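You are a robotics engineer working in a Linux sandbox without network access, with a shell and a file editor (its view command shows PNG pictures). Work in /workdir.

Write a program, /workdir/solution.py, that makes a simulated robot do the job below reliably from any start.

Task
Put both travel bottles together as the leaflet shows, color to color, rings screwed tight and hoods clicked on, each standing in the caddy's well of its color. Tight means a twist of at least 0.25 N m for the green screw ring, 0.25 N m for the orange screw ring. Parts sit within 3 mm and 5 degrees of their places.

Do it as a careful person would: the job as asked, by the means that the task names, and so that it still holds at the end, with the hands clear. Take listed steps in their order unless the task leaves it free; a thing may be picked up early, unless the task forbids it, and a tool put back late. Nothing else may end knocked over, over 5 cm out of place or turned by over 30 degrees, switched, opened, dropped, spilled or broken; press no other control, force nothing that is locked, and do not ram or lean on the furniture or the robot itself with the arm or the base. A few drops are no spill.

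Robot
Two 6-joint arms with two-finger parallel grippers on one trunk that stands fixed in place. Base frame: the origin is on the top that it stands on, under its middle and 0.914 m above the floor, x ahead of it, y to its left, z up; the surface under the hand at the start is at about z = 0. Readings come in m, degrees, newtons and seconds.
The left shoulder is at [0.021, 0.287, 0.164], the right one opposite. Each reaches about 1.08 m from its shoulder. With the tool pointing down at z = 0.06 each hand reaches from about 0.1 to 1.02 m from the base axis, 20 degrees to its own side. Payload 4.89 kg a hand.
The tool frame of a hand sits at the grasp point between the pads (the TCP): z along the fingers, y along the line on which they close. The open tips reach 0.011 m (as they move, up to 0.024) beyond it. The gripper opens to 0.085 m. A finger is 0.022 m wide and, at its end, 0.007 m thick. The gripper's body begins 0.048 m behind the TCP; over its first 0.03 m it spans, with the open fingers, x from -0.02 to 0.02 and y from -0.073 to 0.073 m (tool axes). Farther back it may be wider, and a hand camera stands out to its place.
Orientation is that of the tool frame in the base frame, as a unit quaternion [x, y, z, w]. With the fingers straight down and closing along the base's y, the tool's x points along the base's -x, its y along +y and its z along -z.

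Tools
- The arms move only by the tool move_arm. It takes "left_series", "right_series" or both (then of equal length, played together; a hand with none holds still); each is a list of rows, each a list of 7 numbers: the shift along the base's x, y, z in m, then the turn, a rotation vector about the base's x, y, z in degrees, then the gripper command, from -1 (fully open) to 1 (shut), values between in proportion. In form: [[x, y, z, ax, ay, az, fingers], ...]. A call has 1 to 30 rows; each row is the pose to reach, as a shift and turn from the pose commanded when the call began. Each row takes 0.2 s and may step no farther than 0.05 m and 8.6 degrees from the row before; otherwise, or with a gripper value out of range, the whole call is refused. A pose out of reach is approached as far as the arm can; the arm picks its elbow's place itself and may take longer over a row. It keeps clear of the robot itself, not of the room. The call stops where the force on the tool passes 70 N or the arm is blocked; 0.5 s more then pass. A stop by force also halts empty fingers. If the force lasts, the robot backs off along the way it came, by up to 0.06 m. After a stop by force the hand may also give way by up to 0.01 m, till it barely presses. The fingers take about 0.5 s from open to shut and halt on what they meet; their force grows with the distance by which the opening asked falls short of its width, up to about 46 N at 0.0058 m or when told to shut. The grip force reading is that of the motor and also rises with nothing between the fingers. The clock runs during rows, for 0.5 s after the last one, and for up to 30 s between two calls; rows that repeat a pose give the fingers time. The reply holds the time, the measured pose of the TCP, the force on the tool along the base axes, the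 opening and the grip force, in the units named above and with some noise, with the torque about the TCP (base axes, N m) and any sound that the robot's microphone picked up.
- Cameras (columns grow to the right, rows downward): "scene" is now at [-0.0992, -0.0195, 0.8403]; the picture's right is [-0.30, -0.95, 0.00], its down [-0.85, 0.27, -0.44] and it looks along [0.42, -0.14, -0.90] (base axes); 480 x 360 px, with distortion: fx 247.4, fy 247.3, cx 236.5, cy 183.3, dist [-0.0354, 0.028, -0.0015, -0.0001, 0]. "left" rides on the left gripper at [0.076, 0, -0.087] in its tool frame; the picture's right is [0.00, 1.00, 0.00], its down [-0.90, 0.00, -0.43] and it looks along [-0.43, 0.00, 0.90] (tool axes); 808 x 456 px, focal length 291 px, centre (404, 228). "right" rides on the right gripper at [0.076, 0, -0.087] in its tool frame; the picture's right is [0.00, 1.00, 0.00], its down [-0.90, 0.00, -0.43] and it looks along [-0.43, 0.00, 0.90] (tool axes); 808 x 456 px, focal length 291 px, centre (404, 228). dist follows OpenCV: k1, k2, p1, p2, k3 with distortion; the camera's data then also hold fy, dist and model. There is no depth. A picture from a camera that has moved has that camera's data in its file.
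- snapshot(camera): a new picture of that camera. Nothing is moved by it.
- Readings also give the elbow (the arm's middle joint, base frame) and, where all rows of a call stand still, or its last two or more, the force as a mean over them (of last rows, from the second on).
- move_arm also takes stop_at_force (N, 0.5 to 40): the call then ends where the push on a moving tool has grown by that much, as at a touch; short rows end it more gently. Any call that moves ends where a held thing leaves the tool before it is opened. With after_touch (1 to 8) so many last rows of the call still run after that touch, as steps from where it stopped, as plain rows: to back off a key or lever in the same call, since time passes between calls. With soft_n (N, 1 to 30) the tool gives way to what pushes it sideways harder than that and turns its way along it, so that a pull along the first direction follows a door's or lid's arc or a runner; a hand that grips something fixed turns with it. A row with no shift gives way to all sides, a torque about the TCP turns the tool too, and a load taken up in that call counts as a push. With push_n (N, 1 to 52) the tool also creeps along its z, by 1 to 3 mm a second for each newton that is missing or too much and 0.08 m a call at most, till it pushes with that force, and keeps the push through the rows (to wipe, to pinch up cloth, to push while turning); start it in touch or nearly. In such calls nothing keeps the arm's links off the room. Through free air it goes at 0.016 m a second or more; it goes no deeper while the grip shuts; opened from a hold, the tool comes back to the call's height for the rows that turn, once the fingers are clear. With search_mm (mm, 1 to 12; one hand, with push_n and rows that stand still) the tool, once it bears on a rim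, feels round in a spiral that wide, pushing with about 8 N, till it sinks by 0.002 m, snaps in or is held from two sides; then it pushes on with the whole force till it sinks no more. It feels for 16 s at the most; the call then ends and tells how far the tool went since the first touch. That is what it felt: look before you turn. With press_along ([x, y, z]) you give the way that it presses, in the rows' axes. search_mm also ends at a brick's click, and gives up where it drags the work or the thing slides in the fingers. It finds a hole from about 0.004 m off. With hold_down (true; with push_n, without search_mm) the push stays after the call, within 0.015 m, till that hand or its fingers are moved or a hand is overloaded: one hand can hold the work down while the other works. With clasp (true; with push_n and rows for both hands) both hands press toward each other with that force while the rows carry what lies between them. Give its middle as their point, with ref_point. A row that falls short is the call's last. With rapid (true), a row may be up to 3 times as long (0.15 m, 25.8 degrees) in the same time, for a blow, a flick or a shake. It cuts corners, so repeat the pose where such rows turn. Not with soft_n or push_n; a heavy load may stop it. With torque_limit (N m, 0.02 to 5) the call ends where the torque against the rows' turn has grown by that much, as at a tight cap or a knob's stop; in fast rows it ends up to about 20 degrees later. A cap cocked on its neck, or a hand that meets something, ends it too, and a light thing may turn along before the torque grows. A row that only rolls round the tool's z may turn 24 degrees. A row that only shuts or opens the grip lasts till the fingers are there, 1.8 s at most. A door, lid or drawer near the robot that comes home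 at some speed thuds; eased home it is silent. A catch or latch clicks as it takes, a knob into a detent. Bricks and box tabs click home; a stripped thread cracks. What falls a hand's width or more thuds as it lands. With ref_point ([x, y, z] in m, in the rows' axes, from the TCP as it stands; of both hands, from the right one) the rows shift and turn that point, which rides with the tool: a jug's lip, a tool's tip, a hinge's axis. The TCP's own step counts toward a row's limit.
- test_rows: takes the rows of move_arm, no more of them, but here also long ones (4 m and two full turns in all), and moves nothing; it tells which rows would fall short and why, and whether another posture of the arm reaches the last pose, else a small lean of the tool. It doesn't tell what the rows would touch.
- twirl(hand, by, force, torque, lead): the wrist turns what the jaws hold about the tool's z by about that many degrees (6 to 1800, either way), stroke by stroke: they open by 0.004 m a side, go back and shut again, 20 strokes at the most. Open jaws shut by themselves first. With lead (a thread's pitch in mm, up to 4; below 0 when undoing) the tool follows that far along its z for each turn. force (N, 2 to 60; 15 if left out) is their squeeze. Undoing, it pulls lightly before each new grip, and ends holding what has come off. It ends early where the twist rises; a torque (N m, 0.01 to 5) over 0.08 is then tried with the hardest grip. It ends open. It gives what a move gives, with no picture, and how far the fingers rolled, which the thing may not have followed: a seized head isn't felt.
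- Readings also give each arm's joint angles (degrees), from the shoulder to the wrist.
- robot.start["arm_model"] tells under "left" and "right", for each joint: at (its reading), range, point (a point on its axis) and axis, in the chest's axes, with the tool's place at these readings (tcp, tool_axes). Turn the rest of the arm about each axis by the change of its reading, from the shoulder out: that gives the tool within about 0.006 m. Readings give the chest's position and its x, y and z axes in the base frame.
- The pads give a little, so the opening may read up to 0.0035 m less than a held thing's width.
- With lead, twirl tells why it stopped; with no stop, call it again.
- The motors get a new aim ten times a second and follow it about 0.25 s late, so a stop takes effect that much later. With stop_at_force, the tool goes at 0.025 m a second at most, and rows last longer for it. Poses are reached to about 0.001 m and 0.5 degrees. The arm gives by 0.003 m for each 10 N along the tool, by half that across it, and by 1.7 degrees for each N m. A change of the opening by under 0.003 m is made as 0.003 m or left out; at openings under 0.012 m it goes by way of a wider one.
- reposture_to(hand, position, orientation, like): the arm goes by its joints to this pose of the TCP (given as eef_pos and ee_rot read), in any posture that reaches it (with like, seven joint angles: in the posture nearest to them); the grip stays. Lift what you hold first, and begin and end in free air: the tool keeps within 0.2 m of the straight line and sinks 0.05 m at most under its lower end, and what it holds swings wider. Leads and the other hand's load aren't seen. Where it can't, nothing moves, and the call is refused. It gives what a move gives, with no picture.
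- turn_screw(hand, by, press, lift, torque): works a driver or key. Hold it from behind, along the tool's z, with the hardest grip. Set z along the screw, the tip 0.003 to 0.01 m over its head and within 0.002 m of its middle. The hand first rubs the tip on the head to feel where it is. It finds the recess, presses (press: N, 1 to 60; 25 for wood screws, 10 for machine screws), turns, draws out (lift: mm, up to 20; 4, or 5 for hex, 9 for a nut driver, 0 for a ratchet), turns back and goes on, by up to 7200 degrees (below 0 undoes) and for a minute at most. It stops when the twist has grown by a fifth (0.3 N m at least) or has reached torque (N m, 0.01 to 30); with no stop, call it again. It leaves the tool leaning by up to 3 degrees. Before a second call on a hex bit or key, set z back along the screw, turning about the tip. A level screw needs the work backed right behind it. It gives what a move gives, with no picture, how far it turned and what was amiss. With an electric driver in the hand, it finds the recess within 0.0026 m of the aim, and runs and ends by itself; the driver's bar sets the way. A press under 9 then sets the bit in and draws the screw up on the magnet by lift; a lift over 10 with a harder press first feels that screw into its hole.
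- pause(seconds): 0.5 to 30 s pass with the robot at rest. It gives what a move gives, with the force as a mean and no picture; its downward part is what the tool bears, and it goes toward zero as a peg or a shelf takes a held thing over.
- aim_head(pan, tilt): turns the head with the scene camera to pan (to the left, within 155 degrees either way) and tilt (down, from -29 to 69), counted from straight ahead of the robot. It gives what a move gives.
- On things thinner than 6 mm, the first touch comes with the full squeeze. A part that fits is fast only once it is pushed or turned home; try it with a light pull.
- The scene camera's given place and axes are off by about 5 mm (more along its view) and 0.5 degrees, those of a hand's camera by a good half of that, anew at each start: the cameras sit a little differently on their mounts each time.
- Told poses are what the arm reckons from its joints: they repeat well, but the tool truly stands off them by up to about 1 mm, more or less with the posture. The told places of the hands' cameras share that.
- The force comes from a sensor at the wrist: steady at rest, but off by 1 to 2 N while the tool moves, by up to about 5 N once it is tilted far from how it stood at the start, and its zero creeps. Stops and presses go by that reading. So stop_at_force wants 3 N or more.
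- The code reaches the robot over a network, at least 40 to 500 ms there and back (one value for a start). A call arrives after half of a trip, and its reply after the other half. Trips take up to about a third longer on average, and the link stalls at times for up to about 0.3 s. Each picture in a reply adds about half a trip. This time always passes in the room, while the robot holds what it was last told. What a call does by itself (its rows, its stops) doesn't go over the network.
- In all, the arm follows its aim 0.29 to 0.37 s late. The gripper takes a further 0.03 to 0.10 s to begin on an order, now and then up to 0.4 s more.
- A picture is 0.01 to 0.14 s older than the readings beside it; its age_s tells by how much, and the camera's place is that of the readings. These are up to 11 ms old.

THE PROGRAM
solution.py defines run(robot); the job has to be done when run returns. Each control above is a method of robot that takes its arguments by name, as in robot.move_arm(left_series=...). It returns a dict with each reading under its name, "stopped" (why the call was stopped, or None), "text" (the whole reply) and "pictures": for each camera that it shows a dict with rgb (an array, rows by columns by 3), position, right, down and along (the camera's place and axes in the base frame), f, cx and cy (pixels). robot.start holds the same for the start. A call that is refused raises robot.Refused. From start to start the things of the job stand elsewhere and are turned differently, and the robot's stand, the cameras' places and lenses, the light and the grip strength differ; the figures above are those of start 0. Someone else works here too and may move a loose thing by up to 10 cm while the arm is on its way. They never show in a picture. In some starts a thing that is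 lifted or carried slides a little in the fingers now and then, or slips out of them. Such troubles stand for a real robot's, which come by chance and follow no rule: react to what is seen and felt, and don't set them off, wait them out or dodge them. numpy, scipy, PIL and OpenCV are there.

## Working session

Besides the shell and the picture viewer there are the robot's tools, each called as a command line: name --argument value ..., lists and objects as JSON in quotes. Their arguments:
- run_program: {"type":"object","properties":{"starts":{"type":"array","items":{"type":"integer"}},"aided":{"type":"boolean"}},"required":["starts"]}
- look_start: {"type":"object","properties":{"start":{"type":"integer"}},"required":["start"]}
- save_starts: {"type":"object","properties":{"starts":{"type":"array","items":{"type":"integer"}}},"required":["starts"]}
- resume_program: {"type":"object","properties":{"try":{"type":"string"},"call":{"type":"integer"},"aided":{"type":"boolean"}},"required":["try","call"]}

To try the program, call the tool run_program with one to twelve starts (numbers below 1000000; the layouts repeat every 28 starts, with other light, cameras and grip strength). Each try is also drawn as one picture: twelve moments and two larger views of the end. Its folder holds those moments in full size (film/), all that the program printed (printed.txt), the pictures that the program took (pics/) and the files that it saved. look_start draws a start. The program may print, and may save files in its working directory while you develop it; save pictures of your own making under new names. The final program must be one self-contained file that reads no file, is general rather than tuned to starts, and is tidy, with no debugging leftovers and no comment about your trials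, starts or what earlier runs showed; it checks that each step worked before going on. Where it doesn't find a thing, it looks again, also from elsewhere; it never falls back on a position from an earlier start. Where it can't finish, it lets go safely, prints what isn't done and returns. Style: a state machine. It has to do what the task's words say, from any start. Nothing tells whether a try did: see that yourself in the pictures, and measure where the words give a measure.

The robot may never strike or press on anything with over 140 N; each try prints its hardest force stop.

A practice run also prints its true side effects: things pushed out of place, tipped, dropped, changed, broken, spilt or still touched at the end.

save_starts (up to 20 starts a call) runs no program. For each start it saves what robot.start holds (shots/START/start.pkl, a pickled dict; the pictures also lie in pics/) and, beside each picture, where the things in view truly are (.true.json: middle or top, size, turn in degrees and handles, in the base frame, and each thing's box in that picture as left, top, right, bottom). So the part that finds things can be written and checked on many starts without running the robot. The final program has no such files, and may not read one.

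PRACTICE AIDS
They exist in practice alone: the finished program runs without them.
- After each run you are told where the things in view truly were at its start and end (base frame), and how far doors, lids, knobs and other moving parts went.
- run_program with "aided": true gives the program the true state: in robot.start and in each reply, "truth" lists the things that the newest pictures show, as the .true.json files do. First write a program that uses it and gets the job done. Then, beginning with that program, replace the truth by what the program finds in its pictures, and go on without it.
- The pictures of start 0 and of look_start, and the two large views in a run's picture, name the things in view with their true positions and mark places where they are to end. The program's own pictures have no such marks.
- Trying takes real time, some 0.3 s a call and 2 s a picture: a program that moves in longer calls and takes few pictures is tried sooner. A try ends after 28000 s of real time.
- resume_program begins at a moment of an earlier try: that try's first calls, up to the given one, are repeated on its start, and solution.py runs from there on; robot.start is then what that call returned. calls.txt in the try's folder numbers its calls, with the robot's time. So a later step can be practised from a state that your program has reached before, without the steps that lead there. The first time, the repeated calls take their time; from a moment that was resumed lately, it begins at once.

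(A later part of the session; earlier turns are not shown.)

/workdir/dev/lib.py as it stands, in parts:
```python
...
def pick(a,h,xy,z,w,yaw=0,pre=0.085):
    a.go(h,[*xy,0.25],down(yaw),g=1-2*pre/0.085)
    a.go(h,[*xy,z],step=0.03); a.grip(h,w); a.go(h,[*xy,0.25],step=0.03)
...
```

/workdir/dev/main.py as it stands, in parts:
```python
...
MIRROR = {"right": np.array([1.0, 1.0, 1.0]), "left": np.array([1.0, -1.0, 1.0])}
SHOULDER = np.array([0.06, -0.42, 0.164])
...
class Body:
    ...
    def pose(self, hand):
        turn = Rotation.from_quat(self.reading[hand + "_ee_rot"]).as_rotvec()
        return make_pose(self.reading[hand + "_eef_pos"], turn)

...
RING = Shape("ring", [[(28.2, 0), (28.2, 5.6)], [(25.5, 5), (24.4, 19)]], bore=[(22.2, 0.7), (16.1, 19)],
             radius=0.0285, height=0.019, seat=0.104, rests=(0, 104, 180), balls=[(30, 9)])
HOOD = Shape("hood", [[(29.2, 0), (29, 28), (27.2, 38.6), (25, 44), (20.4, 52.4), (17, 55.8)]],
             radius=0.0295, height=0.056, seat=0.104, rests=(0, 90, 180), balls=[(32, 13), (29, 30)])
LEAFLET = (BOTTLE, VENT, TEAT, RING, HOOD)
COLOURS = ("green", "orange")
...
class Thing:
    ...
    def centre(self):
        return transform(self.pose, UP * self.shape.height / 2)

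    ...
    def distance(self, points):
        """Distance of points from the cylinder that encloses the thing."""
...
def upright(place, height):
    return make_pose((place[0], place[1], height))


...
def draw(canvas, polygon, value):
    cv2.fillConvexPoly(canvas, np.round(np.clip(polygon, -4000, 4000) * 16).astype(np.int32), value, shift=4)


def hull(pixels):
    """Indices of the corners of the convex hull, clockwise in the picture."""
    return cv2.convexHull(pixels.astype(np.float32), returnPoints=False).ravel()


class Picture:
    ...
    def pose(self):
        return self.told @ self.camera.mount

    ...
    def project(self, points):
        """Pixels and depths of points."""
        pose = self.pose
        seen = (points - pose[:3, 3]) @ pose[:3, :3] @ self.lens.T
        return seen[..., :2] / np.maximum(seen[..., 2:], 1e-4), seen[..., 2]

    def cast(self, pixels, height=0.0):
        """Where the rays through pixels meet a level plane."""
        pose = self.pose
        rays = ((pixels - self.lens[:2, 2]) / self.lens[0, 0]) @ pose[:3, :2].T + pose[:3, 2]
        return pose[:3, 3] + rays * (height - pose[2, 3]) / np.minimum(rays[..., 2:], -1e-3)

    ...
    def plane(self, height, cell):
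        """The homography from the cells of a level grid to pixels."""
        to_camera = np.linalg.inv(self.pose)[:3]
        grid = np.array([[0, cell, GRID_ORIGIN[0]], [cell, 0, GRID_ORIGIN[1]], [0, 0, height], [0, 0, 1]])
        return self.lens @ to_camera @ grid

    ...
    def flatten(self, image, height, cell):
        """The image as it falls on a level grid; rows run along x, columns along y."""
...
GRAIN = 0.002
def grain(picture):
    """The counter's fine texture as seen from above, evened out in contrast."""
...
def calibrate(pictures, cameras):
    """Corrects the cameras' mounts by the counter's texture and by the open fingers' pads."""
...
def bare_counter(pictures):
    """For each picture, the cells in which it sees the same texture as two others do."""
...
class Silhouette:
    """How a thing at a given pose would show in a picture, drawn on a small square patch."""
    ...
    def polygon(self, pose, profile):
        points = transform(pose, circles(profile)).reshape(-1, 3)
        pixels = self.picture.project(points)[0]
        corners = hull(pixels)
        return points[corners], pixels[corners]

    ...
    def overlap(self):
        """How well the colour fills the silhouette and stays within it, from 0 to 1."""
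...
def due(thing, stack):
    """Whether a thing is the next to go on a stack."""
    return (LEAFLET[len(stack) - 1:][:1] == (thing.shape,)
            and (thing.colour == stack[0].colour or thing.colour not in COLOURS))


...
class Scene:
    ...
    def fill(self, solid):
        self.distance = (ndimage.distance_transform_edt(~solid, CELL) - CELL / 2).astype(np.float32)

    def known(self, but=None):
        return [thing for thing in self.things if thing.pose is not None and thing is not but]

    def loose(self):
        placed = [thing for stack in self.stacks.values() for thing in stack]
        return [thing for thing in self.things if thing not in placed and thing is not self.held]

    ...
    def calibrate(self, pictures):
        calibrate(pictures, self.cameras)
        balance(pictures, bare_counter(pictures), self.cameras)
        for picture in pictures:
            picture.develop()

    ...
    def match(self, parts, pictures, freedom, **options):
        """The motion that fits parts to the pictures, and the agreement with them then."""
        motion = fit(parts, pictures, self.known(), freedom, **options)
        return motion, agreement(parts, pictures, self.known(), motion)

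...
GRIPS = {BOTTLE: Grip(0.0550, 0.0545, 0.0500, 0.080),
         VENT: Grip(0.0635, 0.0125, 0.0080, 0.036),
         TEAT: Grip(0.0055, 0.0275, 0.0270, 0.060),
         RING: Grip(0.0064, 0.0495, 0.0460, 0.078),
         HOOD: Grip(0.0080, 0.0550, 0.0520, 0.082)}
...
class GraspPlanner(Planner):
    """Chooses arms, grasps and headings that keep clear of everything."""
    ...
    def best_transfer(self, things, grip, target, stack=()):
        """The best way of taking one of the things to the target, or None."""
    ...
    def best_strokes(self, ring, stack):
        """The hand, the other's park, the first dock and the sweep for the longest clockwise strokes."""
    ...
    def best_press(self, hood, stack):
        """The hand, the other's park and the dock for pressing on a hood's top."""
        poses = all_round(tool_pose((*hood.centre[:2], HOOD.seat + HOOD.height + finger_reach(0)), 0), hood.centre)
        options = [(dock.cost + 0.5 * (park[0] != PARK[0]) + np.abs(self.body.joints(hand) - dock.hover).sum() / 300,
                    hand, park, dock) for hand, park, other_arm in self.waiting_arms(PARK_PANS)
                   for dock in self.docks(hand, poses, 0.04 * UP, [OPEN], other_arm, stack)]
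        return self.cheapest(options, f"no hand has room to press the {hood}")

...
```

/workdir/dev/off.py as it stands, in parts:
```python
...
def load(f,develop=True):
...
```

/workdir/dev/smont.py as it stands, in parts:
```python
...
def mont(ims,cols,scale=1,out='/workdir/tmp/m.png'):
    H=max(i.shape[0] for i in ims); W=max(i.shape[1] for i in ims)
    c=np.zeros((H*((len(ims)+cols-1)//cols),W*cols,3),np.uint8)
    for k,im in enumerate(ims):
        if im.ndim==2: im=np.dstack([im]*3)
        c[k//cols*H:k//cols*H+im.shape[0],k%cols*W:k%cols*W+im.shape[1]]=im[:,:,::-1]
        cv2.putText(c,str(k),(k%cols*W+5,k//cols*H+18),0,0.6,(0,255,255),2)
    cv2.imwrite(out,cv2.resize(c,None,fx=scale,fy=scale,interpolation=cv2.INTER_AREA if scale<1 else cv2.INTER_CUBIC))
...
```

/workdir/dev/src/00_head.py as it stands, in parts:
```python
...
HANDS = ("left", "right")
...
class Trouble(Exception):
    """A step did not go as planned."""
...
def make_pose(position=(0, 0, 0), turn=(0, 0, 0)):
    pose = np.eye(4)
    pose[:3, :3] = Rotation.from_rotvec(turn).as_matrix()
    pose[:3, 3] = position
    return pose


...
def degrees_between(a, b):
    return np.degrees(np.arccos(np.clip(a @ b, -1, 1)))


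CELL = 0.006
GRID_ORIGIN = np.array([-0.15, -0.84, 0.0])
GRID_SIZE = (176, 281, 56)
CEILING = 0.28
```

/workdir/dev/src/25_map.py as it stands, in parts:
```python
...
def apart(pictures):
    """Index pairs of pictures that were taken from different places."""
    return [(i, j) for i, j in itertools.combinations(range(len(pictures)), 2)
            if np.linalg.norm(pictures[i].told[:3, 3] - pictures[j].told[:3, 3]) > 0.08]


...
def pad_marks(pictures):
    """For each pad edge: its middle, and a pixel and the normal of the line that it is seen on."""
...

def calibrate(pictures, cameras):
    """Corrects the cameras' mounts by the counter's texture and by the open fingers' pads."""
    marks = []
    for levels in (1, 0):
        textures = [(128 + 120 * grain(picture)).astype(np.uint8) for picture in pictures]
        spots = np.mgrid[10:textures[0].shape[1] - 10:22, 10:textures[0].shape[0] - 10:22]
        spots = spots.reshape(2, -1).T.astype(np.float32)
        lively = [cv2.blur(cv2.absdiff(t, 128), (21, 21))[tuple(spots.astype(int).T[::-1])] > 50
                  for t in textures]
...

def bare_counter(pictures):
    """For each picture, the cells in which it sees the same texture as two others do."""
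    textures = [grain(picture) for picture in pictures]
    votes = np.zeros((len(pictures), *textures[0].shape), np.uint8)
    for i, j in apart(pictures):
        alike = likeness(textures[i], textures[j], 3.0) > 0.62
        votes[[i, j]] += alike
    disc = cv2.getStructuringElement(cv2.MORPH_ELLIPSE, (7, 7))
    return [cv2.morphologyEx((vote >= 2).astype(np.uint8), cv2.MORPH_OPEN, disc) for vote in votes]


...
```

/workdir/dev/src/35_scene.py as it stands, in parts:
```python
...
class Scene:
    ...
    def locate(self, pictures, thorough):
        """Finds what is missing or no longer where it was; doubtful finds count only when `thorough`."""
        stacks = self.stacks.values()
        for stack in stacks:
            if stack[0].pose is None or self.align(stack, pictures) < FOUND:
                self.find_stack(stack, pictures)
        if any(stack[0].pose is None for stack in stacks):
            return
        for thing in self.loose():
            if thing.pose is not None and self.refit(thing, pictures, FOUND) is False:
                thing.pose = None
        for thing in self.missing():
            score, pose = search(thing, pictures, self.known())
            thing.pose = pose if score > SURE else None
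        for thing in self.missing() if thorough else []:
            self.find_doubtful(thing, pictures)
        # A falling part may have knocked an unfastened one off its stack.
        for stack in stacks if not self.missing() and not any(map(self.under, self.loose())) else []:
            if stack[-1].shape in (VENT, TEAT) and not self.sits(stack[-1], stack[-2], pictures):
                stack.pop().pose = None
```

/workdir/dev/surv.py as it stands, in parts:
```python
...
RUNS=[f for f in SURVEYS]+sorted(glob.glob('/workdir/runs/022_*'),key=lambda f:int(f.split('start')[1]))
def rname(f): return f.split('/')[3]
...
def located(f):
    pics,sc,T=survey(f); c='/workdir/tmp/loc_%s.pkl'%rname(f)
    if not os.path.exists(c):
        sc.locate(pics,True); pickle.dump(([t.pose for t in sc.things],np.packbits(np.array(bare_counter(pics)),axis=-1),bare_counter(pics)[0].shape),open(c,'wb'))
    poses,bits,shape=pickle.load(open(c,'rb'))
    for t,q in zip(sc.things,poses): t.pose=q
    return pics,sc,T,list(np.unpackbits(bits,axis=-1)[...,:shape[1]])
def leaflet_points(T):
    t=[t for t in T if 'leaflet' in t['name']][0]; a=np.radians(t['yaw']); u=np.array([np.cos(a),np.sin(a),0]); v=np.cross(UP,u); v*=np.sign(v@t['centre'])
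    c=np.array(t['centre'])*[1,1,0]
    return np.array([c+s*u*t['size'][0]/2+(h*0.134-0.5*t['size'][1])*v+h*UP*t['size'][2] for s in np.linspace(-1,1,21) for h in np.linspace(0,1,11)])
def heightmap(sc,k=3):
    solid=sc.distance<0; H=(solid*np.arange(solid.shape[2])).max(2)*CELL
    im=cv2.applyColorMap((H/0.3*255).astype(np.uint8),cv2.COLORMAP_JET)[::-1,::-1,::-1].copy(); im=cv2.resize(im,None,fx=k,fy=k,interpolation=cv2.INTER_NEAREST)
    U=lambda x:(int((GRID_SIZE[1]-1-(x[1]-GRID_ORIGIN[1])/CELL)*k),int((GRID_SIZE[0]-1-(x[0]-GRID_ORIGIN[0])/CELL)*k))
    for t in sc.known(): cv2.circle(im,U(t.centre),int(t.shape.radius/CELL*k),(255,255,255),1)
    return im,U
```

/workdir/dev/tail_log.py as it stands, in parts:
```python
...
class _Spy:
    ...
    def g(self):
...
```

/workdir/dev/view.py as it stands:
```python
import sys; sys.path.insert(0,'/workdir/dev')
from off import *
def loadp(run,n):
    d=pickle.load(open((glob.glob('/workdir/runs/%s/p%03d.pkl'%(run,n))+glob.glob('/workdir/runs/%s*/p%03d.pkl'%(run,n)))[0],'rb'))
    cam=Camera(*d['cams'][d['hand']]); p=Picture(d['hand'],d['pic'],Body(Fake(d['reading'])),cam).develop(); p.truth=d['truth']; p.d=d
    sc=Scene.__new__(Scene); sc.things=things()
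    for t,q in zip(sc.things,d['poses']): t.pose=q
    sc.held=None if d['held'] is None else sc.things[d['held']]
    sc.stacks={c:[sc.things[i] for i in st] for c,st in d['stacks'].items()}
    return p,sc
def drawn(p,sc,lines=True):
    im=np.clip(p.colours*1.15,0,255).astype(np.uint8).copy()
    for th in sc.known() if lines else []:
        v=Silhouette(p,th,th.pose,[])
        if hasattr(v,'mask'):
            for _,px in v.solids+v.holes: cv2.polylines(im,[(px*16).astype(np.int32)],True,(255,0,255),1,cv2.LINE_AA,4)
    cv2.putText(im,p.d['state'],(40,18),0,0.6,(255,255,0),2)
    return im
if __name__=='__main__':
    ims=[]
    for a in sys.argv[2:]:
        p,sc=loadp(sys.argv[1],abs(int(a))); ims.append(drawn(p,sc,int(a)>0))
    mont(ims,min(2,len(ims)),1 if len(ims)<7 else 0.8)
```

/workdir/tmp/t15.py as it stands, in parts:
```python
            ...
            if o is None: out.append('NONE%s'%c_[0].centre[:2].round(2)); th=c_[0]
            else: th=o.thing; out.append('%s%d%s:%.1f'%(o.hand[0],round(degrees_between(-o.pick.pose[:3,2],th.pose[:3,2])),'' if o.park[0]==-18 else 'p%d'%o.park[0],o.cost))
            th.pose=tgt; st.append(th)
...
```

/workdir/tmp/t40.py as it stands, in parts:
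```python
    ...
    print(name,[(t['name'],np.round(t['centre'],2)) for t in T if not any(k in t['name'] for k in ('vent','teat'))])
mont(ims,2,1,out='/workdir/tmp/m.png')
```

```bash
cd /workdir && cat > tmp/t41.py <<'E'
# cache raw free counts for carve variants
import sys; sys.path.insert(0,'/workdir/dev')
from surv import *
def raw(f):
    c='/workdir/tmp/raw_%s.npz'%rname(f)
    pics,sc,T,counter=located(f)
    if not os.path.exists(c):
        things=sc.known(); layers=int(CEILING/CELL)
        free,er,hidden=np.zeros((3,*GRID_SIZE[:2],layers),np.uint8)
        for picture,bare in zip(pics,counter):
            sight = 9.0 * cv2.warpPerspective(bare, picture.plane(0.0, GRAIN), picture.size).astype(np.float32)
            sight[picture.cast(np.dstack(np.meshgrid(*map(np.arange, picture.size))))[..., 0] < GRID_ORIGIN[0]] = 0
            for thing in things:
                view = Silhouette(picture, thing, thing.pose, things)
                if view.usable and view.overlap() > 0.65:
                    wider = 1000 * thing.shape.radius + 7
                    _, pixels = view.polygon(thing.pose, [(wider, -3), (wider, 1000 * thing.shape.height + 3)])
                    patch = np.zeros_like(sight); draw(patch, pixels, view.depth + thing.shape.radius); sight = np.maximum(sight, patch)
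            sight[picture.robot_depth == 0] = 0
            for layer in range(layers):
                depths = picture.depths(layer * CELL, CELL)
                through = (picture.flatten(sight, layer * CELL, CELL) > np.abs(depths)).astype(np.uint8)
                free[...,layer]+=through; er[...,layer]+=cv2.erode(through,None)
                hidden[..., layer] += picture.flatten(picture.robot_depth, layer * CELL, CELL) > 8
        np.savez_compressed(c,free=free,er=er,hidden=hidden)
    d=np.load(c); return pics,sc,T,counter,d['free'],d['er'],d['hidden']
if __name__=='__main__':
    for f in RUNS[int(sys.argv[1])::2]: raw(f)
E
(python3 tmp/t41.py 0 & python3 tmp/t41.py 1; wait); ls tmp/raw_* | wc -l
```

```text
25
```

```bash
cd /workdir && cat > tmp/t42.py <<'E'
import sys; sys.path.insert(0,'/workdir/dev'); sys.path.insert(0,'/workdir/tmp')
from surv import *
from t41 import raw
def finish(unseen,counter,things,slope):
    solid = np.zeros(GRID_SIZE, bool); solid[..., :unseen.shape[2]] = unseen
    cells = np.argwhere(solid); points = GRID_ORIGIN + CELL * cells
    explained = points[:, 0] < 0.12
    for hand in HANDS: explained |= np.linalg.norm((points - SHOULDER * MIRROR[hand])[:, :2], axis=1) < 0.09
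    for thing in things: explained |= thing.distance(points) < 0.008
    solid[tuple(cells[explained].T)] = False
    solid = ndimage.binary_opening(solid, np.ones((2, 2, 2)))
    seen = np.argwhere(np.max(counter, axis=0))[::7, ::-1] * GRAIN / CELL
    top = np.zeros(GRID_SIZE[:2], np.uint8); draw(top, seen[hull(seen)], 1)
    feet = solid[..., 1] & solid[..., 4] & ndimage.binary_erosion(top, iterations=5)
    overhang = 0.015 + slope * CELL * np.arange(GRID_SIZE[2])
    solid &= ndimage.distance_transform_edt(~feet, CELL)[..., None] < overhang
    lumps = ndimage.label(solid)[0]
    return solid & np.isin(lumps, lumps[..., :5])
def variants(f,which):
    pics,sc,T,counter,free,er,hidden=raw(f); th=sc.known(); ok=hidden>=2
    high=np.arange(free.shape[2])*CELL>0.08
    out={}
    for w in which:
        if w=='old': s=finish((free==0)&ok,counter,th,0.35)
        if w=='old5': s=finish((free==0)&ok,counter,th,0.5)
        if w=='er': s=finish((np.where(high,er,free)==0)&ok,counter,th,0.5)
        if w.startswith('grow'):
            s=finish((free==0)&ok,counter,th,0.35); weak=np.zeros(GRID_SIZE,bool); weak[...,:free.shape[2]]=(er==0)&ok&high
            s=ndimage.binary_dilation(s,np.ones((3,3,3)),int(w[4:]),weak|s)
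        out[w]=s
    return sc,T,out
if __name__=='__main__':
  W=['old','old5','er','grow3','grow5']
  for f in RUNS[int(sys.argv[1])::2]:
    sc,T,V=variants(f,W); L=leaflet_points(T); L=L[(L[:,2]>0.08)&(np.abs(L[:,1])<0.62)]; o=[]
    for w in W:
        sc.fill(V[w]); g=ndimage.map_coordinates(sc.distance,((L-GRID_ORIGIN)/CELL).T,order=1,mode='nearest')
        o.append('%s %2.0f'%(w,1000*g.max()))
    print('%-12s'%rname(f),' | '.join(o),flush=True)
E
(python3 tmp/t42.py 0 > tmp/o0 & python3 tmp/t42.py 1 > tmp/o1; wait); cat tmp/o0 tmp/o1
```

```text
017_start0   old 24 | old5 24 | er  1 | grow3  4 | grow5  1
018_start3   old  6 | old5  6 | er -2 | grow3 -2 | grow5 -2
018_start5   old  9 | old5  9 | er  2 | grow3  2 | grow5  2
018_start7   old 20 | old5 20 | er 12 | grow3 12 | grow5 12
018_start11  old 10 | old5 10 | er  4 | grow3  4 | grow5  4
018_start21  old 12 | old5 12 | er  5 | grow3  5 | grow5  5
018_start26  old 23 | old5 23 | er 23 | grow3 21 | grow5 21
022_start1   old 19 | old5 19 | er 11 | grow3 11 | grow5 11
022_start3   old 15 | old5 15 | er  6 | grow3  6 | grow5  6
022_start5   old 16 | old5 16 | er  9 | grow3  9 | grow5  9
022_start7   old 28 | old5 28 | er 12 | grow3 12 | grow5 12
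022_start10  old 14 | old5 14 | er  5 | grow3  4 | grow5  4
022_start19  old 23 | old5 23 | er 23 | grow3 21 | grow5 21
018_start1   old 19 | old5 19 | er 11 | grow3 11 | grow5 11
018_start4   old 22 | old5 22 | er 12 | grow3 10 | grow5 10
018_start6   old 19 | old5 19 | er 13 | grow3 13 | grow5 13
018_start8   old 56 | old5 56 | er 49 | grow3 49 | grow5 46
018_start19  old 21 | old5 21 | er 21 | grow3 21 | grow5 21
018_start25  old 19 | old5 19 | er  7 | grow3  7 | grow5  7
022_start0   old 19 | old5 19 | er  6 | grow3  6 | grow5  6
022_start2   old 13 | old5 13 | er  6 | grow3  6 | grow5  6
022_start4   old 41 | old5 41 | er 13 | grow3 17 | grow5 13
022_start6   old 20 | old5 20 | er 13 | grow3 13 | grow5 13
022_start9   old 21 | old5 21 | er  6 | grow3  6 | grow5  6
022_start12  old 26 | old5 26 | er 25 | grow3 24 | grow5 24
```

```bash
cd /workdir && cat > tmp/t43.py <<'E'
import sys; sys.path.insert(0,'/workdir/dev'); sys.path.insert(0,'/workdir/tmp')
from surv import *
from t42 import variants
def feas(sc):
    pl=GraspPlanner(sc.body,sc); out=[]
    for shape in LEAFLET:
        for c in COLOURS:
            st=sc.stacks[c]; tgt=upright(st[0].centre,shape.seat)
            c_=[t for t in sc.loose() if due(t,st)]
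            o=pl.best_transfer(c_,GRIPS[shape],tgt,st)
            if o is None: out.append('NONE%s'%c_[0].centre[:2].round(2)); th=c_[0]
            else: th=o.thing; out.append('%s%d%s:%.1f'%(o.hand[0],round(degrees_between(-o.pick.pose[:3,2],th.pose[:3,2])),'' if o.park[0]==-18 else 'p%d'%o.park[0],o.cost))
            th.pose=tgt; st.append(th)
            try:
                if shape is RING: r=pl.best_strokes(th,st); out.append('S%d'%r[3])
                if shape is HOOD: r=pl.best_press(th,st)
            except Trouble as e: out.append('NOROOM')
    return ' '.join(out)
if __name__=='__main__':
  ims=[]
  for name in sys.argv[2:]:
    f=[f for f in RUNS if rname(f)==name][0]
    for w in sys.argv[1].split(','):
        sc,T,V=variants(f,[w]); sc.fill(V[w]); L=leaflet_points(T)
        im,U=heightmap(sc,2)
        for x in L[10::11]: cv2.circle(im,U(x),1,(255,0,255),-1)
        cv2.putText(im,name+w,(40,18),0,0.6,(255,255,255),2); ims.append(im)
        print(name,w,feas(sc),flush=True)
  mont(ims,3,1,out='/workdir/tmp/m_%s.png'%sys.argv[1])
E
(python3 tmp/t43.py old 017_start0 018_start21 018_start1 022_start1 018_start8 022_start12 > tmp/o0 & python3 tmp/t43.py grow3 017_start0 018_start21 018_start1 022_start1 018_start8 022_start12 > tmp/o1; wait); cat tmp/o0 tmp/o1
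```

```text
017_start0 old r45:5.4 r0:0.5 r0:0.5 r15:2.8 r0:0.6 l15:1.6 r15:1.6 S170 r0:0.7 S170 r15:1.3 l15:1.1
018_start21 old r0:0.7 l0:2.3 r0:0.4 l15:1.1 r0:0.4 l30:2.2 r0:0.6 S170 NONE[0.18 0.5 ] S170 l0:0.7 l0:0.8
018_start1 old l0:0.8 l15:1.3 r0:0.5 l0:0.5 l0:0.8 l15:1.2 l0:0.7 S110 r45:4.2 S170 r0:1.5 l0:0.7
022_start1 old l15:1.1 l15:1.3 r0:0.5 l0:0.5 l0:0.7 l15:1.2 l0:0.7 S100 l15:3.2 S170 r0:1.5 l0:0.7
018_start8 old r15:1.3 r0:0.5 l0:0.3 r0:0.6 r0:0.7 l15:1.6 r0:0.6 S170 r0:0.5 S170 r0:0.8 l15:1.1
022_start12 old r0:0.4 r0:0.5 r0:0.3 r0:0.6 l0:0.6 r30:2.3 r0:0.7 S170 l0:0.7 S170 r15:1.4 l0:0.5
017_start0 grow3 NONE[ 0.17 -0.49] r0:0.5 r0:0.5 r30:5.0 r0:0.6 l15:1.6 r15:1.8 S170 r0:0.7 S170 r15:1.3 l15:1.1
018_start21 grow3 r0:0.7 l60:5.0 r0:0.4 l15:1.3 r0:0.4 l30:2.2 r0:0.6 S170 NONE[0.18 0.5 ] S170 l0:0.7 l0:0.8
018_start1 grow3 l15:1.2 l15:1.3 r15:1.0 l0:0.5 r15:1.1 l15:1.2 l15:1.2 S80 r45p20:4.0 S170 r15:1.6 l0:0.7
022_start1 grow3 l15:1.2 l15:1.3 r15:1.0 l0:0.5 r15:1.1 l15:1.2 l15:1.3 NOROOM NONE[0.26 0.55] S170 r15:1.7 l0:0.7
018_start8 grow3 r15:1.3 r0:0.5 r0:0.4 r0:0.6 r0:0.7 l15:1.6 r0:0.6 S170 r0:0.5 S170 l15:3.3 l15:1.2
022_start12 grow3 r0:0.4 r0:0.5 r0:0.3 r0:0.6 l0:0.6 r30:2.3 r0:0.7 S170 l0:0.7 S170 r15:1.4 l0:0.5
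```

View /workdir/tmp/m_grow3.png

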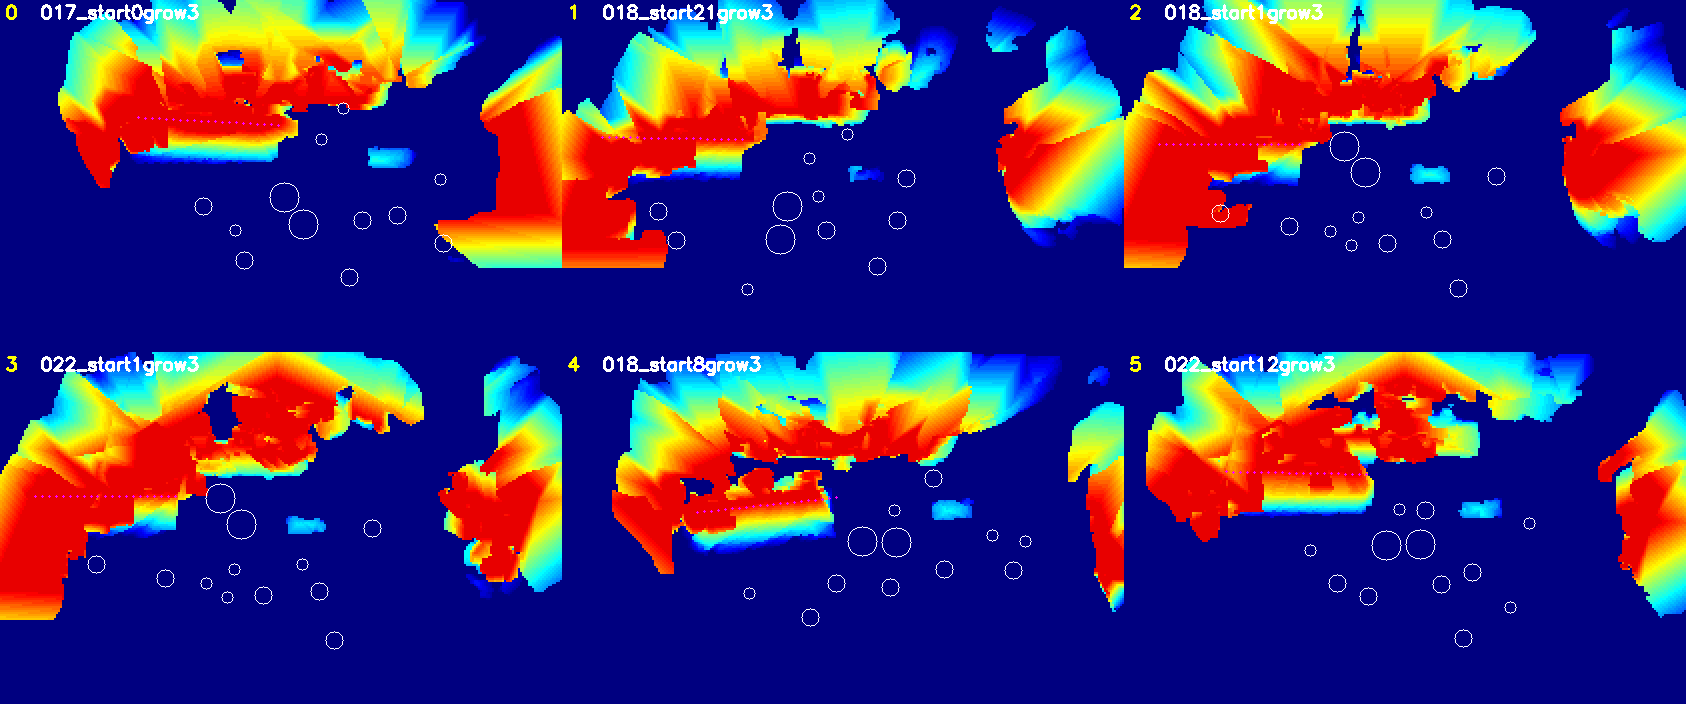

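```bash
cd /workdir && cat > tmp/t44.py <<'E'
import sys; sys.path.insert(0,'/workdir/dev')
from surv import *
f=[f for f in RUNS if rname(f)==sys.argv[1]][0]; h=sys.argv[2]
pics,sc,T,bare=located(f); ims=[]
for p,b in zip(pics,bare):
    if p.hand!=h: continue
    m=cv2.warpPerspective(b,p.plane(0.0,GRAIN),p.size)>0
    im=np.clip(p.colours*1.2,0,255).astype(np.uint8); im[m]=(im[m]*0.6+np.array([0,100,0])).astype(np.uint8)
    cv2.putText(im,str(p.pose[:3,3].round(2)),(40,18),0,0.6,(255,255,255),2); ims.append(cv2.resize(im,None,fx=0.7,fy=0.7))
mont(ims,3,1,out='/workdir/tmp/m.png')
E
python3 tmp/t44.py 022_start1 left
```

```text
(no output)
```

View /workdir/tmp/m.png

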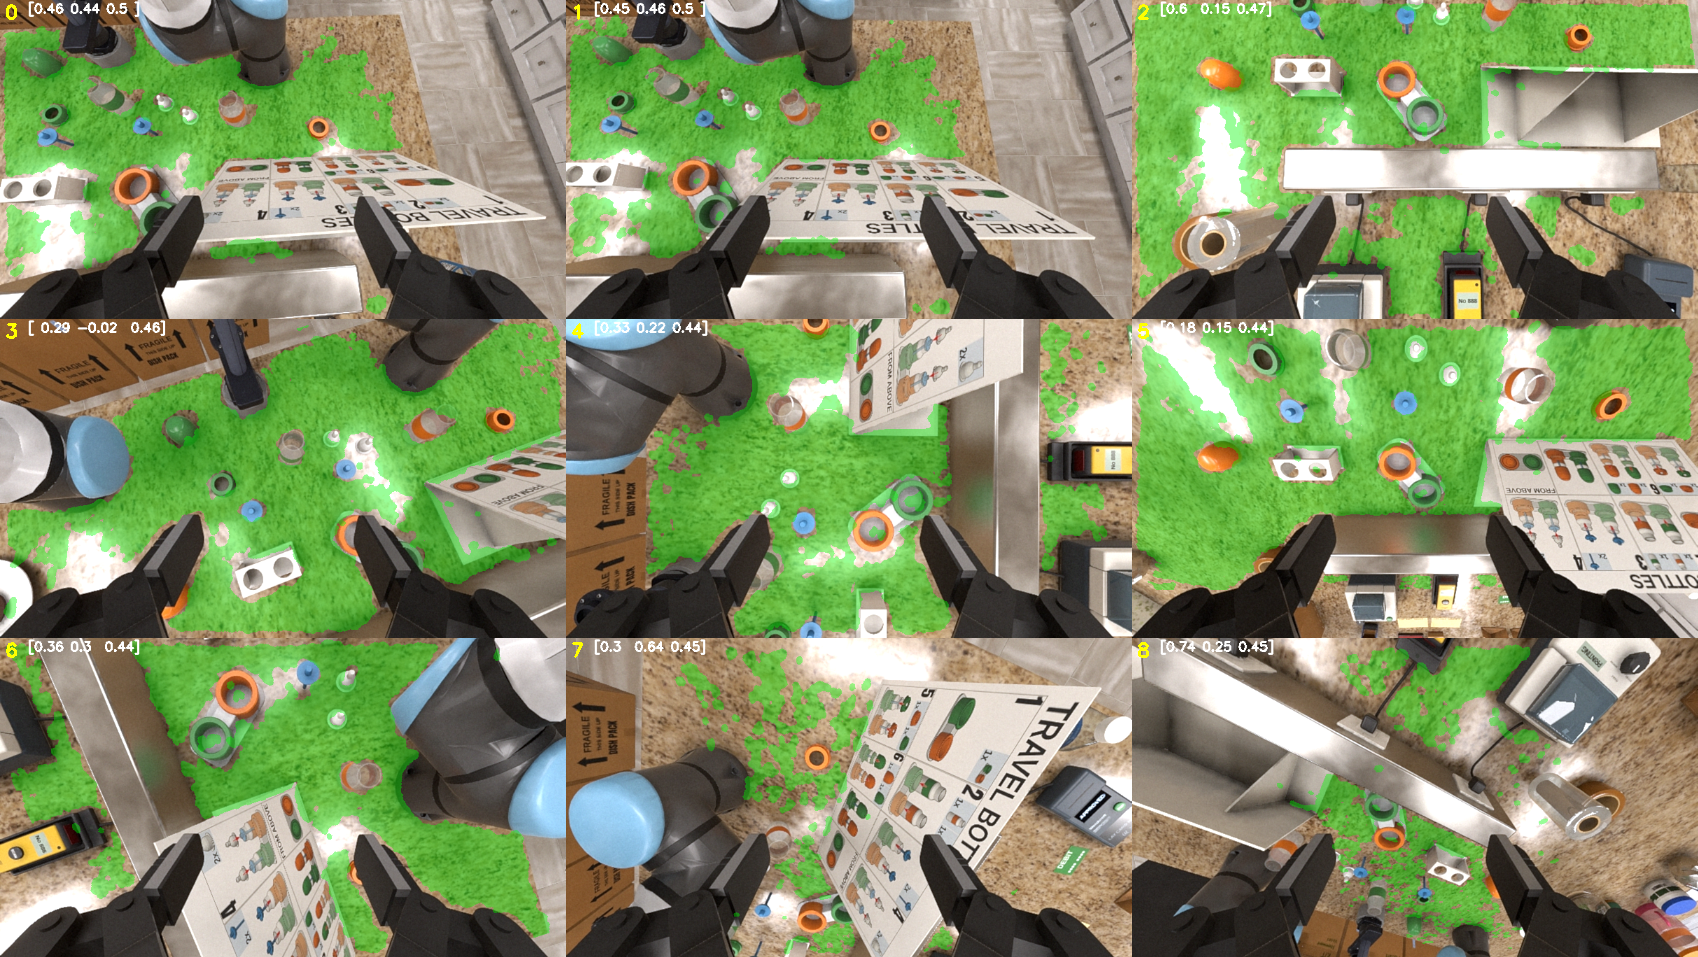

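```bash
cd /workdir && cat > tmp/t45.py <<'E'
import sys; sys.path.insert(0,'/workdir/dev')
from surv import *
f=[f for f in RUNS if rname(f)==sys.argv[1]][0]
pics,sc,T,bare=located(f)
def report(pics):
    G=[grain(p) for p in pics]; bare=bare_counter(pics)
    for i,p in enumerate(pics):
        ref=sum(g*b for j,(g,b) in enumerate(zip(G,bare)) if j!=i)/(0.5+sum(b for j,b in enumerate(bare) if j!=i)); ref=ref.astype(np.float32)
        a=(128+120*G[i]).astype(np.uint8); b=(128+120*np.clip(ref*1.3,-1,1)).astype(np.uint8)
        spots=np.mgrid[10:a.shape[1]-10:15,10:a.shape[0]-10:15].reshape(2,-1).T.astype(np.float32)
        lv=[cv2.blur(cv2.absdiff(t,128),(21,21))[tuple(spots.astype(int).T[::-1])]>40 for t in (a,b)]
        here=spots[lv[0]&lv[1]]; there,found,e=cv2.calcOpticalFlowPyrLK(a,b,here,None,winSize=(21,21),maxLevel=1)
        g=(found[:,0]>0)&(e[:,0]<42)&(np.abs(there-here).max(1)<5); d=2*(there-here)[g]
        print(i,p.hand,p.pose[:3,3].round(2),'bare',int(bare[i].sum()/1000),'n',g.sum(),'/',len(g),'shift',np.median(d,0).round(1),'abs',np.median(np.linalg.norm(d,axis=1)).round(1))
report(pics)
calibrate(pics,sc.cameras); print(); report(pics)
E
python3 tmp/t45.py 022_start1; grep -n "calibrate" dev/src_old/50_job.py
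```

```text
0 left [0.46 0.44 0.5 ] bare 74 n 373 / 561 shift [-0.5  0.4] abs 0.7
1 right [ 0.38 -0.18  0.51] bare 136 n 568 / 730 shift [-0.2  0.1] abs 0.4
2 left [0.45 0.46 0.5 ] bare 73 n 363 / 559 shift [-0.5  0. ] abs 0.7
3 left [0.6  0.15 0.47] bare 105 n 393 / 576 shift [-0.1 -0.1] abs 0.5
4 left [ 0.29 -0.02  0.46] bare 108 n 455 / 638 shift [0.7 0.3] abs 0.8
5 left [0.33 0.22 0.44] bare 64 n 283 / 445 shift [-0.9 -1.1] abs 1.5
6 left [0.18 0.15 0.44] bare 115 n 472 / 703 shift [ 0.2 -0.1] abs 0.5
7 left [0.36 0.3  0.44] bare 62 n 228 / 403 shift [ 0.8 -0.9] abs 1.2
8 right [ 0.46 -0.46  0.51] bare 112 n 474 / 679 shift [-0.3 -0.4] abs 0.7
9 right [ 0.6  -0.15  0.48] bare 125 n 519 / 704 shift [-0.6  0.1] abs 0.7
10 right [0.29 0.02 0.47] bare 119 n 516 / 724 shift [0.  0.1] abs 0.6
11 right [ 0.33 -0.22  0.45] bare 109 n 457 / 586 shift [-0.1  0.6] abs 0.7
12 right [ 0.18 -0.15  0.45] bare 117 n 484 / 704 shift [-0.2  0.5] abs 0.7
13 right [ 0.36 -0.3   0.45] bare 95 n 408 / 578 shift [ 0.3 -0.4] abs 0.5
14 right [ 0.3  -0.64  0.46] bare 86 n 344 / 692 shift [-0.1  0.4] abs 0.4
15 right [ 0.74 -0.25  0.46] bare 137 n 585 / 945 shift [0.4 0.2] abs 0.7
16 left [0.3  0.64 0.45] bare 19 n 184 / 497 shift [-2.2 -1.8] abs 2.8
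17 left [0.74 0.25 0.45] bare 47 n 511 / 1015 shift [ 1.  -2.6] abs 3.4

0 left [0.46 0.44 0.5 ] bare 75 n 362 / 555 shift [-0.   0.5] abs 0.7
1 right [ 0.38 -0.18  0.51] bare 136 n 570 / 733 shift [-0.1 -0.2] abs 0.3
2 left [0.46 0.46 0.5 ] bare 76 n 357 / 556 shift [-0.  0.] abs 0.5
3 left [0.6  0.15 0.47] bare 101 n 392 / 574 shift [-0.1 -0.3] abs 1.0
4 left [ 0.29 -0.02  0.46] bare 89 n 454 / 647 shift [ 0.6 -0.3] abs 0.9
5 left [0.33 0.22 0.44] bare 72 n 284 / 458 shift [ 0.2 -0.9] abs 0.9
6 left [0.18 0.15 0.44] bare 109 n 474 / 710 shift [ 0.5 -0.8] abs 1.0
7 left [0.36 0.3  0.44] bare 63 n 244 / 412 shift [-0.1 -0.2] abs 0.6
8 right [ 0.46 -0.46  0.51] bare 114 n 484 / 691 shift [-0.1 -0.3] abs 0.4
9 right [ 0.6  -0.15  0.48] bare 125 n 528 / 715 shift [-0.4  0.6] abs 0.8
10 right [0.29 0.02 0.47] bare 120 n 511 / 731 shift [0.5 0.3] abs 0.6
11 right [ 0.33 -0.22  0.45] bare 109 n 457 / 591 shift [-0.5 -0. ] abs 0.6
12 right [ 0.18 -0.15  0.45] bare 116 n 485 / 716 shift [0.1 0.9] abs 0.9
13 right [ 0.36 -0.3   0.45] bare 97 n 408 / 581 shift [-0.   0.5] abs 0.6
14 right [ 0.3  -0.64  0.46] bare 85 n 342 / 690 shift [-0.2 -0.4] abs 0.5
15 right [ 0.74 -0.25  0.46] bare 140 n 596 / 950 shift [-0.3  0.4] abs 0.7
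16 left [0.3  0.64 0.45] bare 39 n 176 / 499 shift [-1.3 -1.4] abs 1.9
17 left [0.74 0.25 0.45] bare 70 n 520 / 1031 shift [ 0.9 -1.4] abs 2.4
111:        scene.calibrate(pictures)
```

```bash
cd /workdir && python3 - <<'E'
import re
p='dev/src/25_map.py'; s=open(p).read()
a=s.index('def calibrate(pictures, cameras):'); b=s.index('def bare_counter')
new='''def common_spots(pictures, levels):
    """For pairs of pictures, the pixels at which both show the same bits of the counter."""
    textures = [(128 + 120 * grain(picture)).astype(np.uint8) for picture in pictures]
    spots = np.mgrid[10:textures[0].shape[1] - 10:22, 10:textures[0].shape[0] - 10:22]
    spots = spots.reshape(2, -1).T.astype(np.float32)
    lively = [cv2.blur(cv2.absdiff(t, 128), (21, 21))[tuple(spots.astype(int).T[::-1])] > 50
              for t in textures]
    matches = []
    for i, j in apart(pictures):
        here = spots[lively[i] & lively[j]]
        if len(here) < 10:
            continue
        there, found, error = cv2.calcOpticalFlowPyrLK(
            textures[i], textures[j], here, None, winSize=(21, 21), maxLevel=levels)
        good = (found[:, 0] > 0) & (error[:, 0] < 36) & (np.abs(there - here).max(1) < 8)
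        if good.sum() >= 5:
            matches.append([(pictures[k], cv2.perspectiveTransform(
                cells[good][None].astype(float), pictures[k].plane(0.0, GRAIN))[0])
                for k, cells in ((i, here), (j, there))])
    if sum(len(match[0][1]) for match in matches) < 200:
        raise Trouble("the counter shows too little texture to line the pictures up")
    return matches


def mismatch(matches):
    """By how many mm the pictures disagree on where their common spots lie."""
    return 1000 * np.concatenate([(a.cast(here) - b.cast(there))[:, :2].ravel()
                                  for (a, here), (b, there) in matches])


def calibrate(pictures, cameras):
    """Corrects the cameras' mounts by the counter's texture and by the open fingers' pads."""
    def misfit(values):
        for hand, v in zip(HANDS, values.reshape(2, 6)):
            cameras[hand].mount = make_pose(v[:3] / 1000, v[3:] / 500)
        pads = [(picture.project(point)[0] - pixel) @ normal for picture, point, pixel, normal in marks]
        return np.concatenate([mismatch(matches), np.repeat(pads, 400), 0.1 * values])

    marks = []
    for levels in (1, 0):
        matches = common_spots(pictures, levels)
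        misfit(least_squares(misfit, np.zeros(12), loss="soft_l1").x)
        marks = [mark for hand in HANDS for mark in pad_marks([p for p in pictures if p.hand == hand])]


def line_up(pictures):
    """Turns each picture a little, so that all agree on the counter's texture."""
    def misfit(values):
        for picture, pose, turn in zip(pictures, told, values.reshape(-1, 3)):
            picture.told = pose @ make_pose(turn=turn / 500)
        return np.concatenate([mismatch(matches), 3 * values])

    told, matches = [picture.told for picture in pictures], common_spots(pictures, 1)
    misfit(least_squares(misfit, np.zeros(3 * len(pictures)), loss="soft_l1", max_nfev=6).x)


'''
open(p,'w').write(s[:a]+new+s[b:])
E
python3 dev/build.py tail_log 2>&1 | tail -3; cat dev/build.py; sed -i 's/^calibrate(pics,sc.cameras); print(); report(pics)/t0=time.time(); line_up(pics); print(time.time()-t0); report(pics)/' tmp/t45.py; python3 tmp/t45.py 022_start1 | tail -19
```

```text
    tail=''.join(open(f).read() for f in sys.argv[1:])
                 ~~~~^^^
FileNotFoundError: [Errno 2] No such file or directory: 'tail_log'
import glob,sys
src=''.join(open(f).read() for f in sorted(glob.glob('/workdir/dev/src/[0-9]*.py')))
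open('/workdir/dev/main.py','w').write(src)
tail=''.join(open(f).read() for f in sys.argv[1:])
open('/workdir/solution.py','w').write(src+tail)
2.4941561222076416
0 left [0.46 0.44 0.5 ] bare 83 n 387 / 584 shift [0.1 0.1] abs 0.4
1 right [ 0.38 -0.18  0.51] bare 138 n 582 / 755 shift [-0.1  0.1] abs 0.3
2 left [0.45 0.46 0.5 ] bare 83 n 377 / 584 shift [0.2 0.1] abs 0.4
3 left [0.6  0.15 0.47] bare 108 n 399 / 597 shift [-0.  -0.1] abs 0.3
4 left [ 0.29 -0.02  0.46] bare 113 n 464 / 662 shift [ 0.1 -0. ] abs 0.5
5 left [0.33 0.22 0.44] bare 75 n 296 / 477 shift [-0.1  0. ] abs 0.4
6 left [0.18 0.15 0.44] bare 115 n 471 / 731 shift [ 0.3 -0.3] abs 0.7
7 left [0.36 0.3  0.44] bare 66 n 255 / 456 shift [ 0.2 -0.2] abs 0.6
8 right [ 0.46 -0.46  0.51] bare 115 n 481 / 698 shift [-0.1  0. ] abs 0.4
9 right [ 0.6  -0.15  0.48] bare 130 n 532 / 729 shift [-0.2  0.1] abs 0.4
10 right [0.29 0.02 0.47] bare 122 n 515 / 738 shift [-0.2  0. ] abs 0.3
11 right [ 0.33 -0.22  0.45] bare 110 n 455 / 600 shift [0.1 0. ] abs 0.3
12 right [ 0.18 -0.15  0.45] bare 118 n 487 / 736 shift [-0.1  0.1] abs 0.4
13 right [ 0.36 -0.3   0.45] bare 97 n 411 / 585 shift [-0.  -0.1] abs 0.3
14 right [ 0.3  -0.64  0.46] bare 86 n 348 / 712 shift [0.1 0.1] abs 0.3
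15 right [ 0.74 -0.25  0.46] bare 144 n 615 / 1001 shift [0.2 0. ] abs 0.6
16 left [0.3  0.64 0.45] bare 56 n 208 / 538 shift [-0.   0.7] abs 0.8
17 left [0.74 0.25 0.45] bare 129 n 533 / 1053 shift [-0.4 -0.3] abs 0.9
```

```bash
cd /workdir && python3 - <<'E'
p='dev/src/35_scene.py'; s=open(p).read()
s=s.replace('''        stacks = self.stacks.values()
        for stack in stacks:
            if stack[0].pose is None or self.align''','''        line_up(pictures)
        stacks = self.stacks.values()
        for stack in stacks:
            if stack[0].pose is None or self.align''')
open(p,'w').write(s)
p='dev/surv.py'; s=open(p).read()
s=s.replace("bare_counter(pics)[0].shape),open(c,'wb'))","bare_counter(pics)[0].shape,[p.told for p in pics]),open(c,'wb'))")
s=s.replace("poses,bits,shape=pickle.load(open(c,'rb'))","poses,bits,shape,told=pickle.load(open(c,'rb'))\n    for p,q in zip(pics,told): p.told=q")
open(p,'w').write(s)
E
python3 dev/build.py dev/tail_log.py; rm tmp/loc_*.pkl tmp/raw_*.npz
cat >> tmp/t41.py <<'E'
E
sed -i 's/    for f in RUNS\[int(sys.argv\[1\])::2\]: raw(f)/    for f in RUNS[int(sys.argv[1])::2]:\n        t0=time.time(); r=raw(f); print(rname(f),np.round([np.linalg.norm(err(t,r[2])[:2]) if t.pose is not None else np.nan for t in r[1].things],1),"%.0fs"%(time.time()-t0),flush=True)/' tmp/t41.py
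(OMP_NUM_THREADS=1 python3 tmp/t41.py 0 >tmp/o0 & OMP_NUM_THREADS=1 python3 tmp/t41.py 1 >tmp/o1; wait); cat tmp/o0 tmp/o1
```

```text
017_start0 [0.1 0.1 0.4 0.8 0.9 0.7 0.2 0.3 0.5 0.6 0.7 0.6] 14s
018_start3 [1.1 0.9 1.6 1.5 0.9 1.6 0.8 0.8 1.4 1.  1.5 1.5] 13s
018_start5 [0.7 0.5 1.2 0.8 0.2 0.6 0.6 0.7 1.1 0.5 0.6 1. ] 13s
018_start7 [0.8 0.4 0.2 0.3 0.3 0.6 1.2 0.6 0.2 0.6 0.5 0.5] 12s
018_start11 [1.  0.6 1.  0.6 0.9 0.7 1.2 0.8 0.7 0.7 1.  1.1] 13s
018_start21 [1.5 1.  1.  1.2 2.  1.1 1.5 1.5 1.1 0.6 0.8 1. ] 13s
018_start26 [0.5 0.3 0.2 0.5 0.9 0.9 1.1 0.6 0.6 0.3 1.  0.4] 12s
022_start1 [1.3 0.8 1.3 1.4 1.  0.9 0.9 0.4 1.4 1.  1.1 1. ] 16s
022_start3 [1.  0.9 1.5 1.4 0.9 1.5 0.6 0.6 1.3 0.9 1.3 1.5] 17s
022_start5 [0.9 0.6 1.6 1.  0.7 1.1 0.8 0.9 1.3 0.7 1.3 0.6] 15s
022_start7 [0.7 0.4 0.4 0.4 0.3 0.8 1.4 0.5 0.4 0.7 0.4 0.7] 15s
022_start10 [0.9 1.1 0.7 1.5 1.3 1.5 1.5 1.1 1.8 1.1 2.  1.1] 16s
022_start19 [1.4 1.3 1.  1.6 1.  1.2 1.5 1.1 1.5 1.8 0.9 1.2] 16s
018_start1 [1.6 1.  1.5 1.1 1.1 0.7 0.9 0.8 1.1 1.4 1.3 1.3] 13s
018_start4 [0.3 0.3 1.  0.8 1.5 1.2 1.4 0.9 0.7 0.5 0.7 1.4] 14s
018_start6 [0.5 0.4 0.7 1.  0.9 0.3 1.1 0.7 0.1 0.7 1.3 1. ] 12s
018_start8 [1.  0.9 0.8 0.9 0.9 0.8 0.6 1.2 0.7 0.8 0.5 1. ] 14s
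018_start19 [1.2 1.2 0.9 1.6 0.9 1.  1.3 1.  1.3 1.5 0.9 1.2] 13s
018_start25 [0.7 0.8 0.6 1.1 0.6 0.8 1.4 1.3 0.4 0.7 0.4 0.6] 11s
022_start0 [0.3 0.5 0.5 0.5 1.  0.5 0.2 0.3 0.4 0.2 0.6 0.7] 19s
022_start2 [0.6 1.4 1.7 0.5 0.7 1.6 0.7 1.  1.1 1.1 0.8 1.2] 16s
022_start4 [0.5 0.5 1.1 0.9 1.8 1.3 1.5 1.  0.9 0.7 0.8 1.7] 18s
022_start6 [0.6 0.6 1.  1.3 1.1 0.5 1.3 0.9 0.3 0.8 1.4 1.4] 15s
022_start9 [1.2 1.5 0.9 1.1 0.8 0.7 0.7 1.4 0.8 0.9 1.3 1.5] 16s
022_start12 [0.6 0.3 0.8 1.4 1.4 1.4 0.9 0.9 1.5 0.6 0.3 1.1] 16s
```

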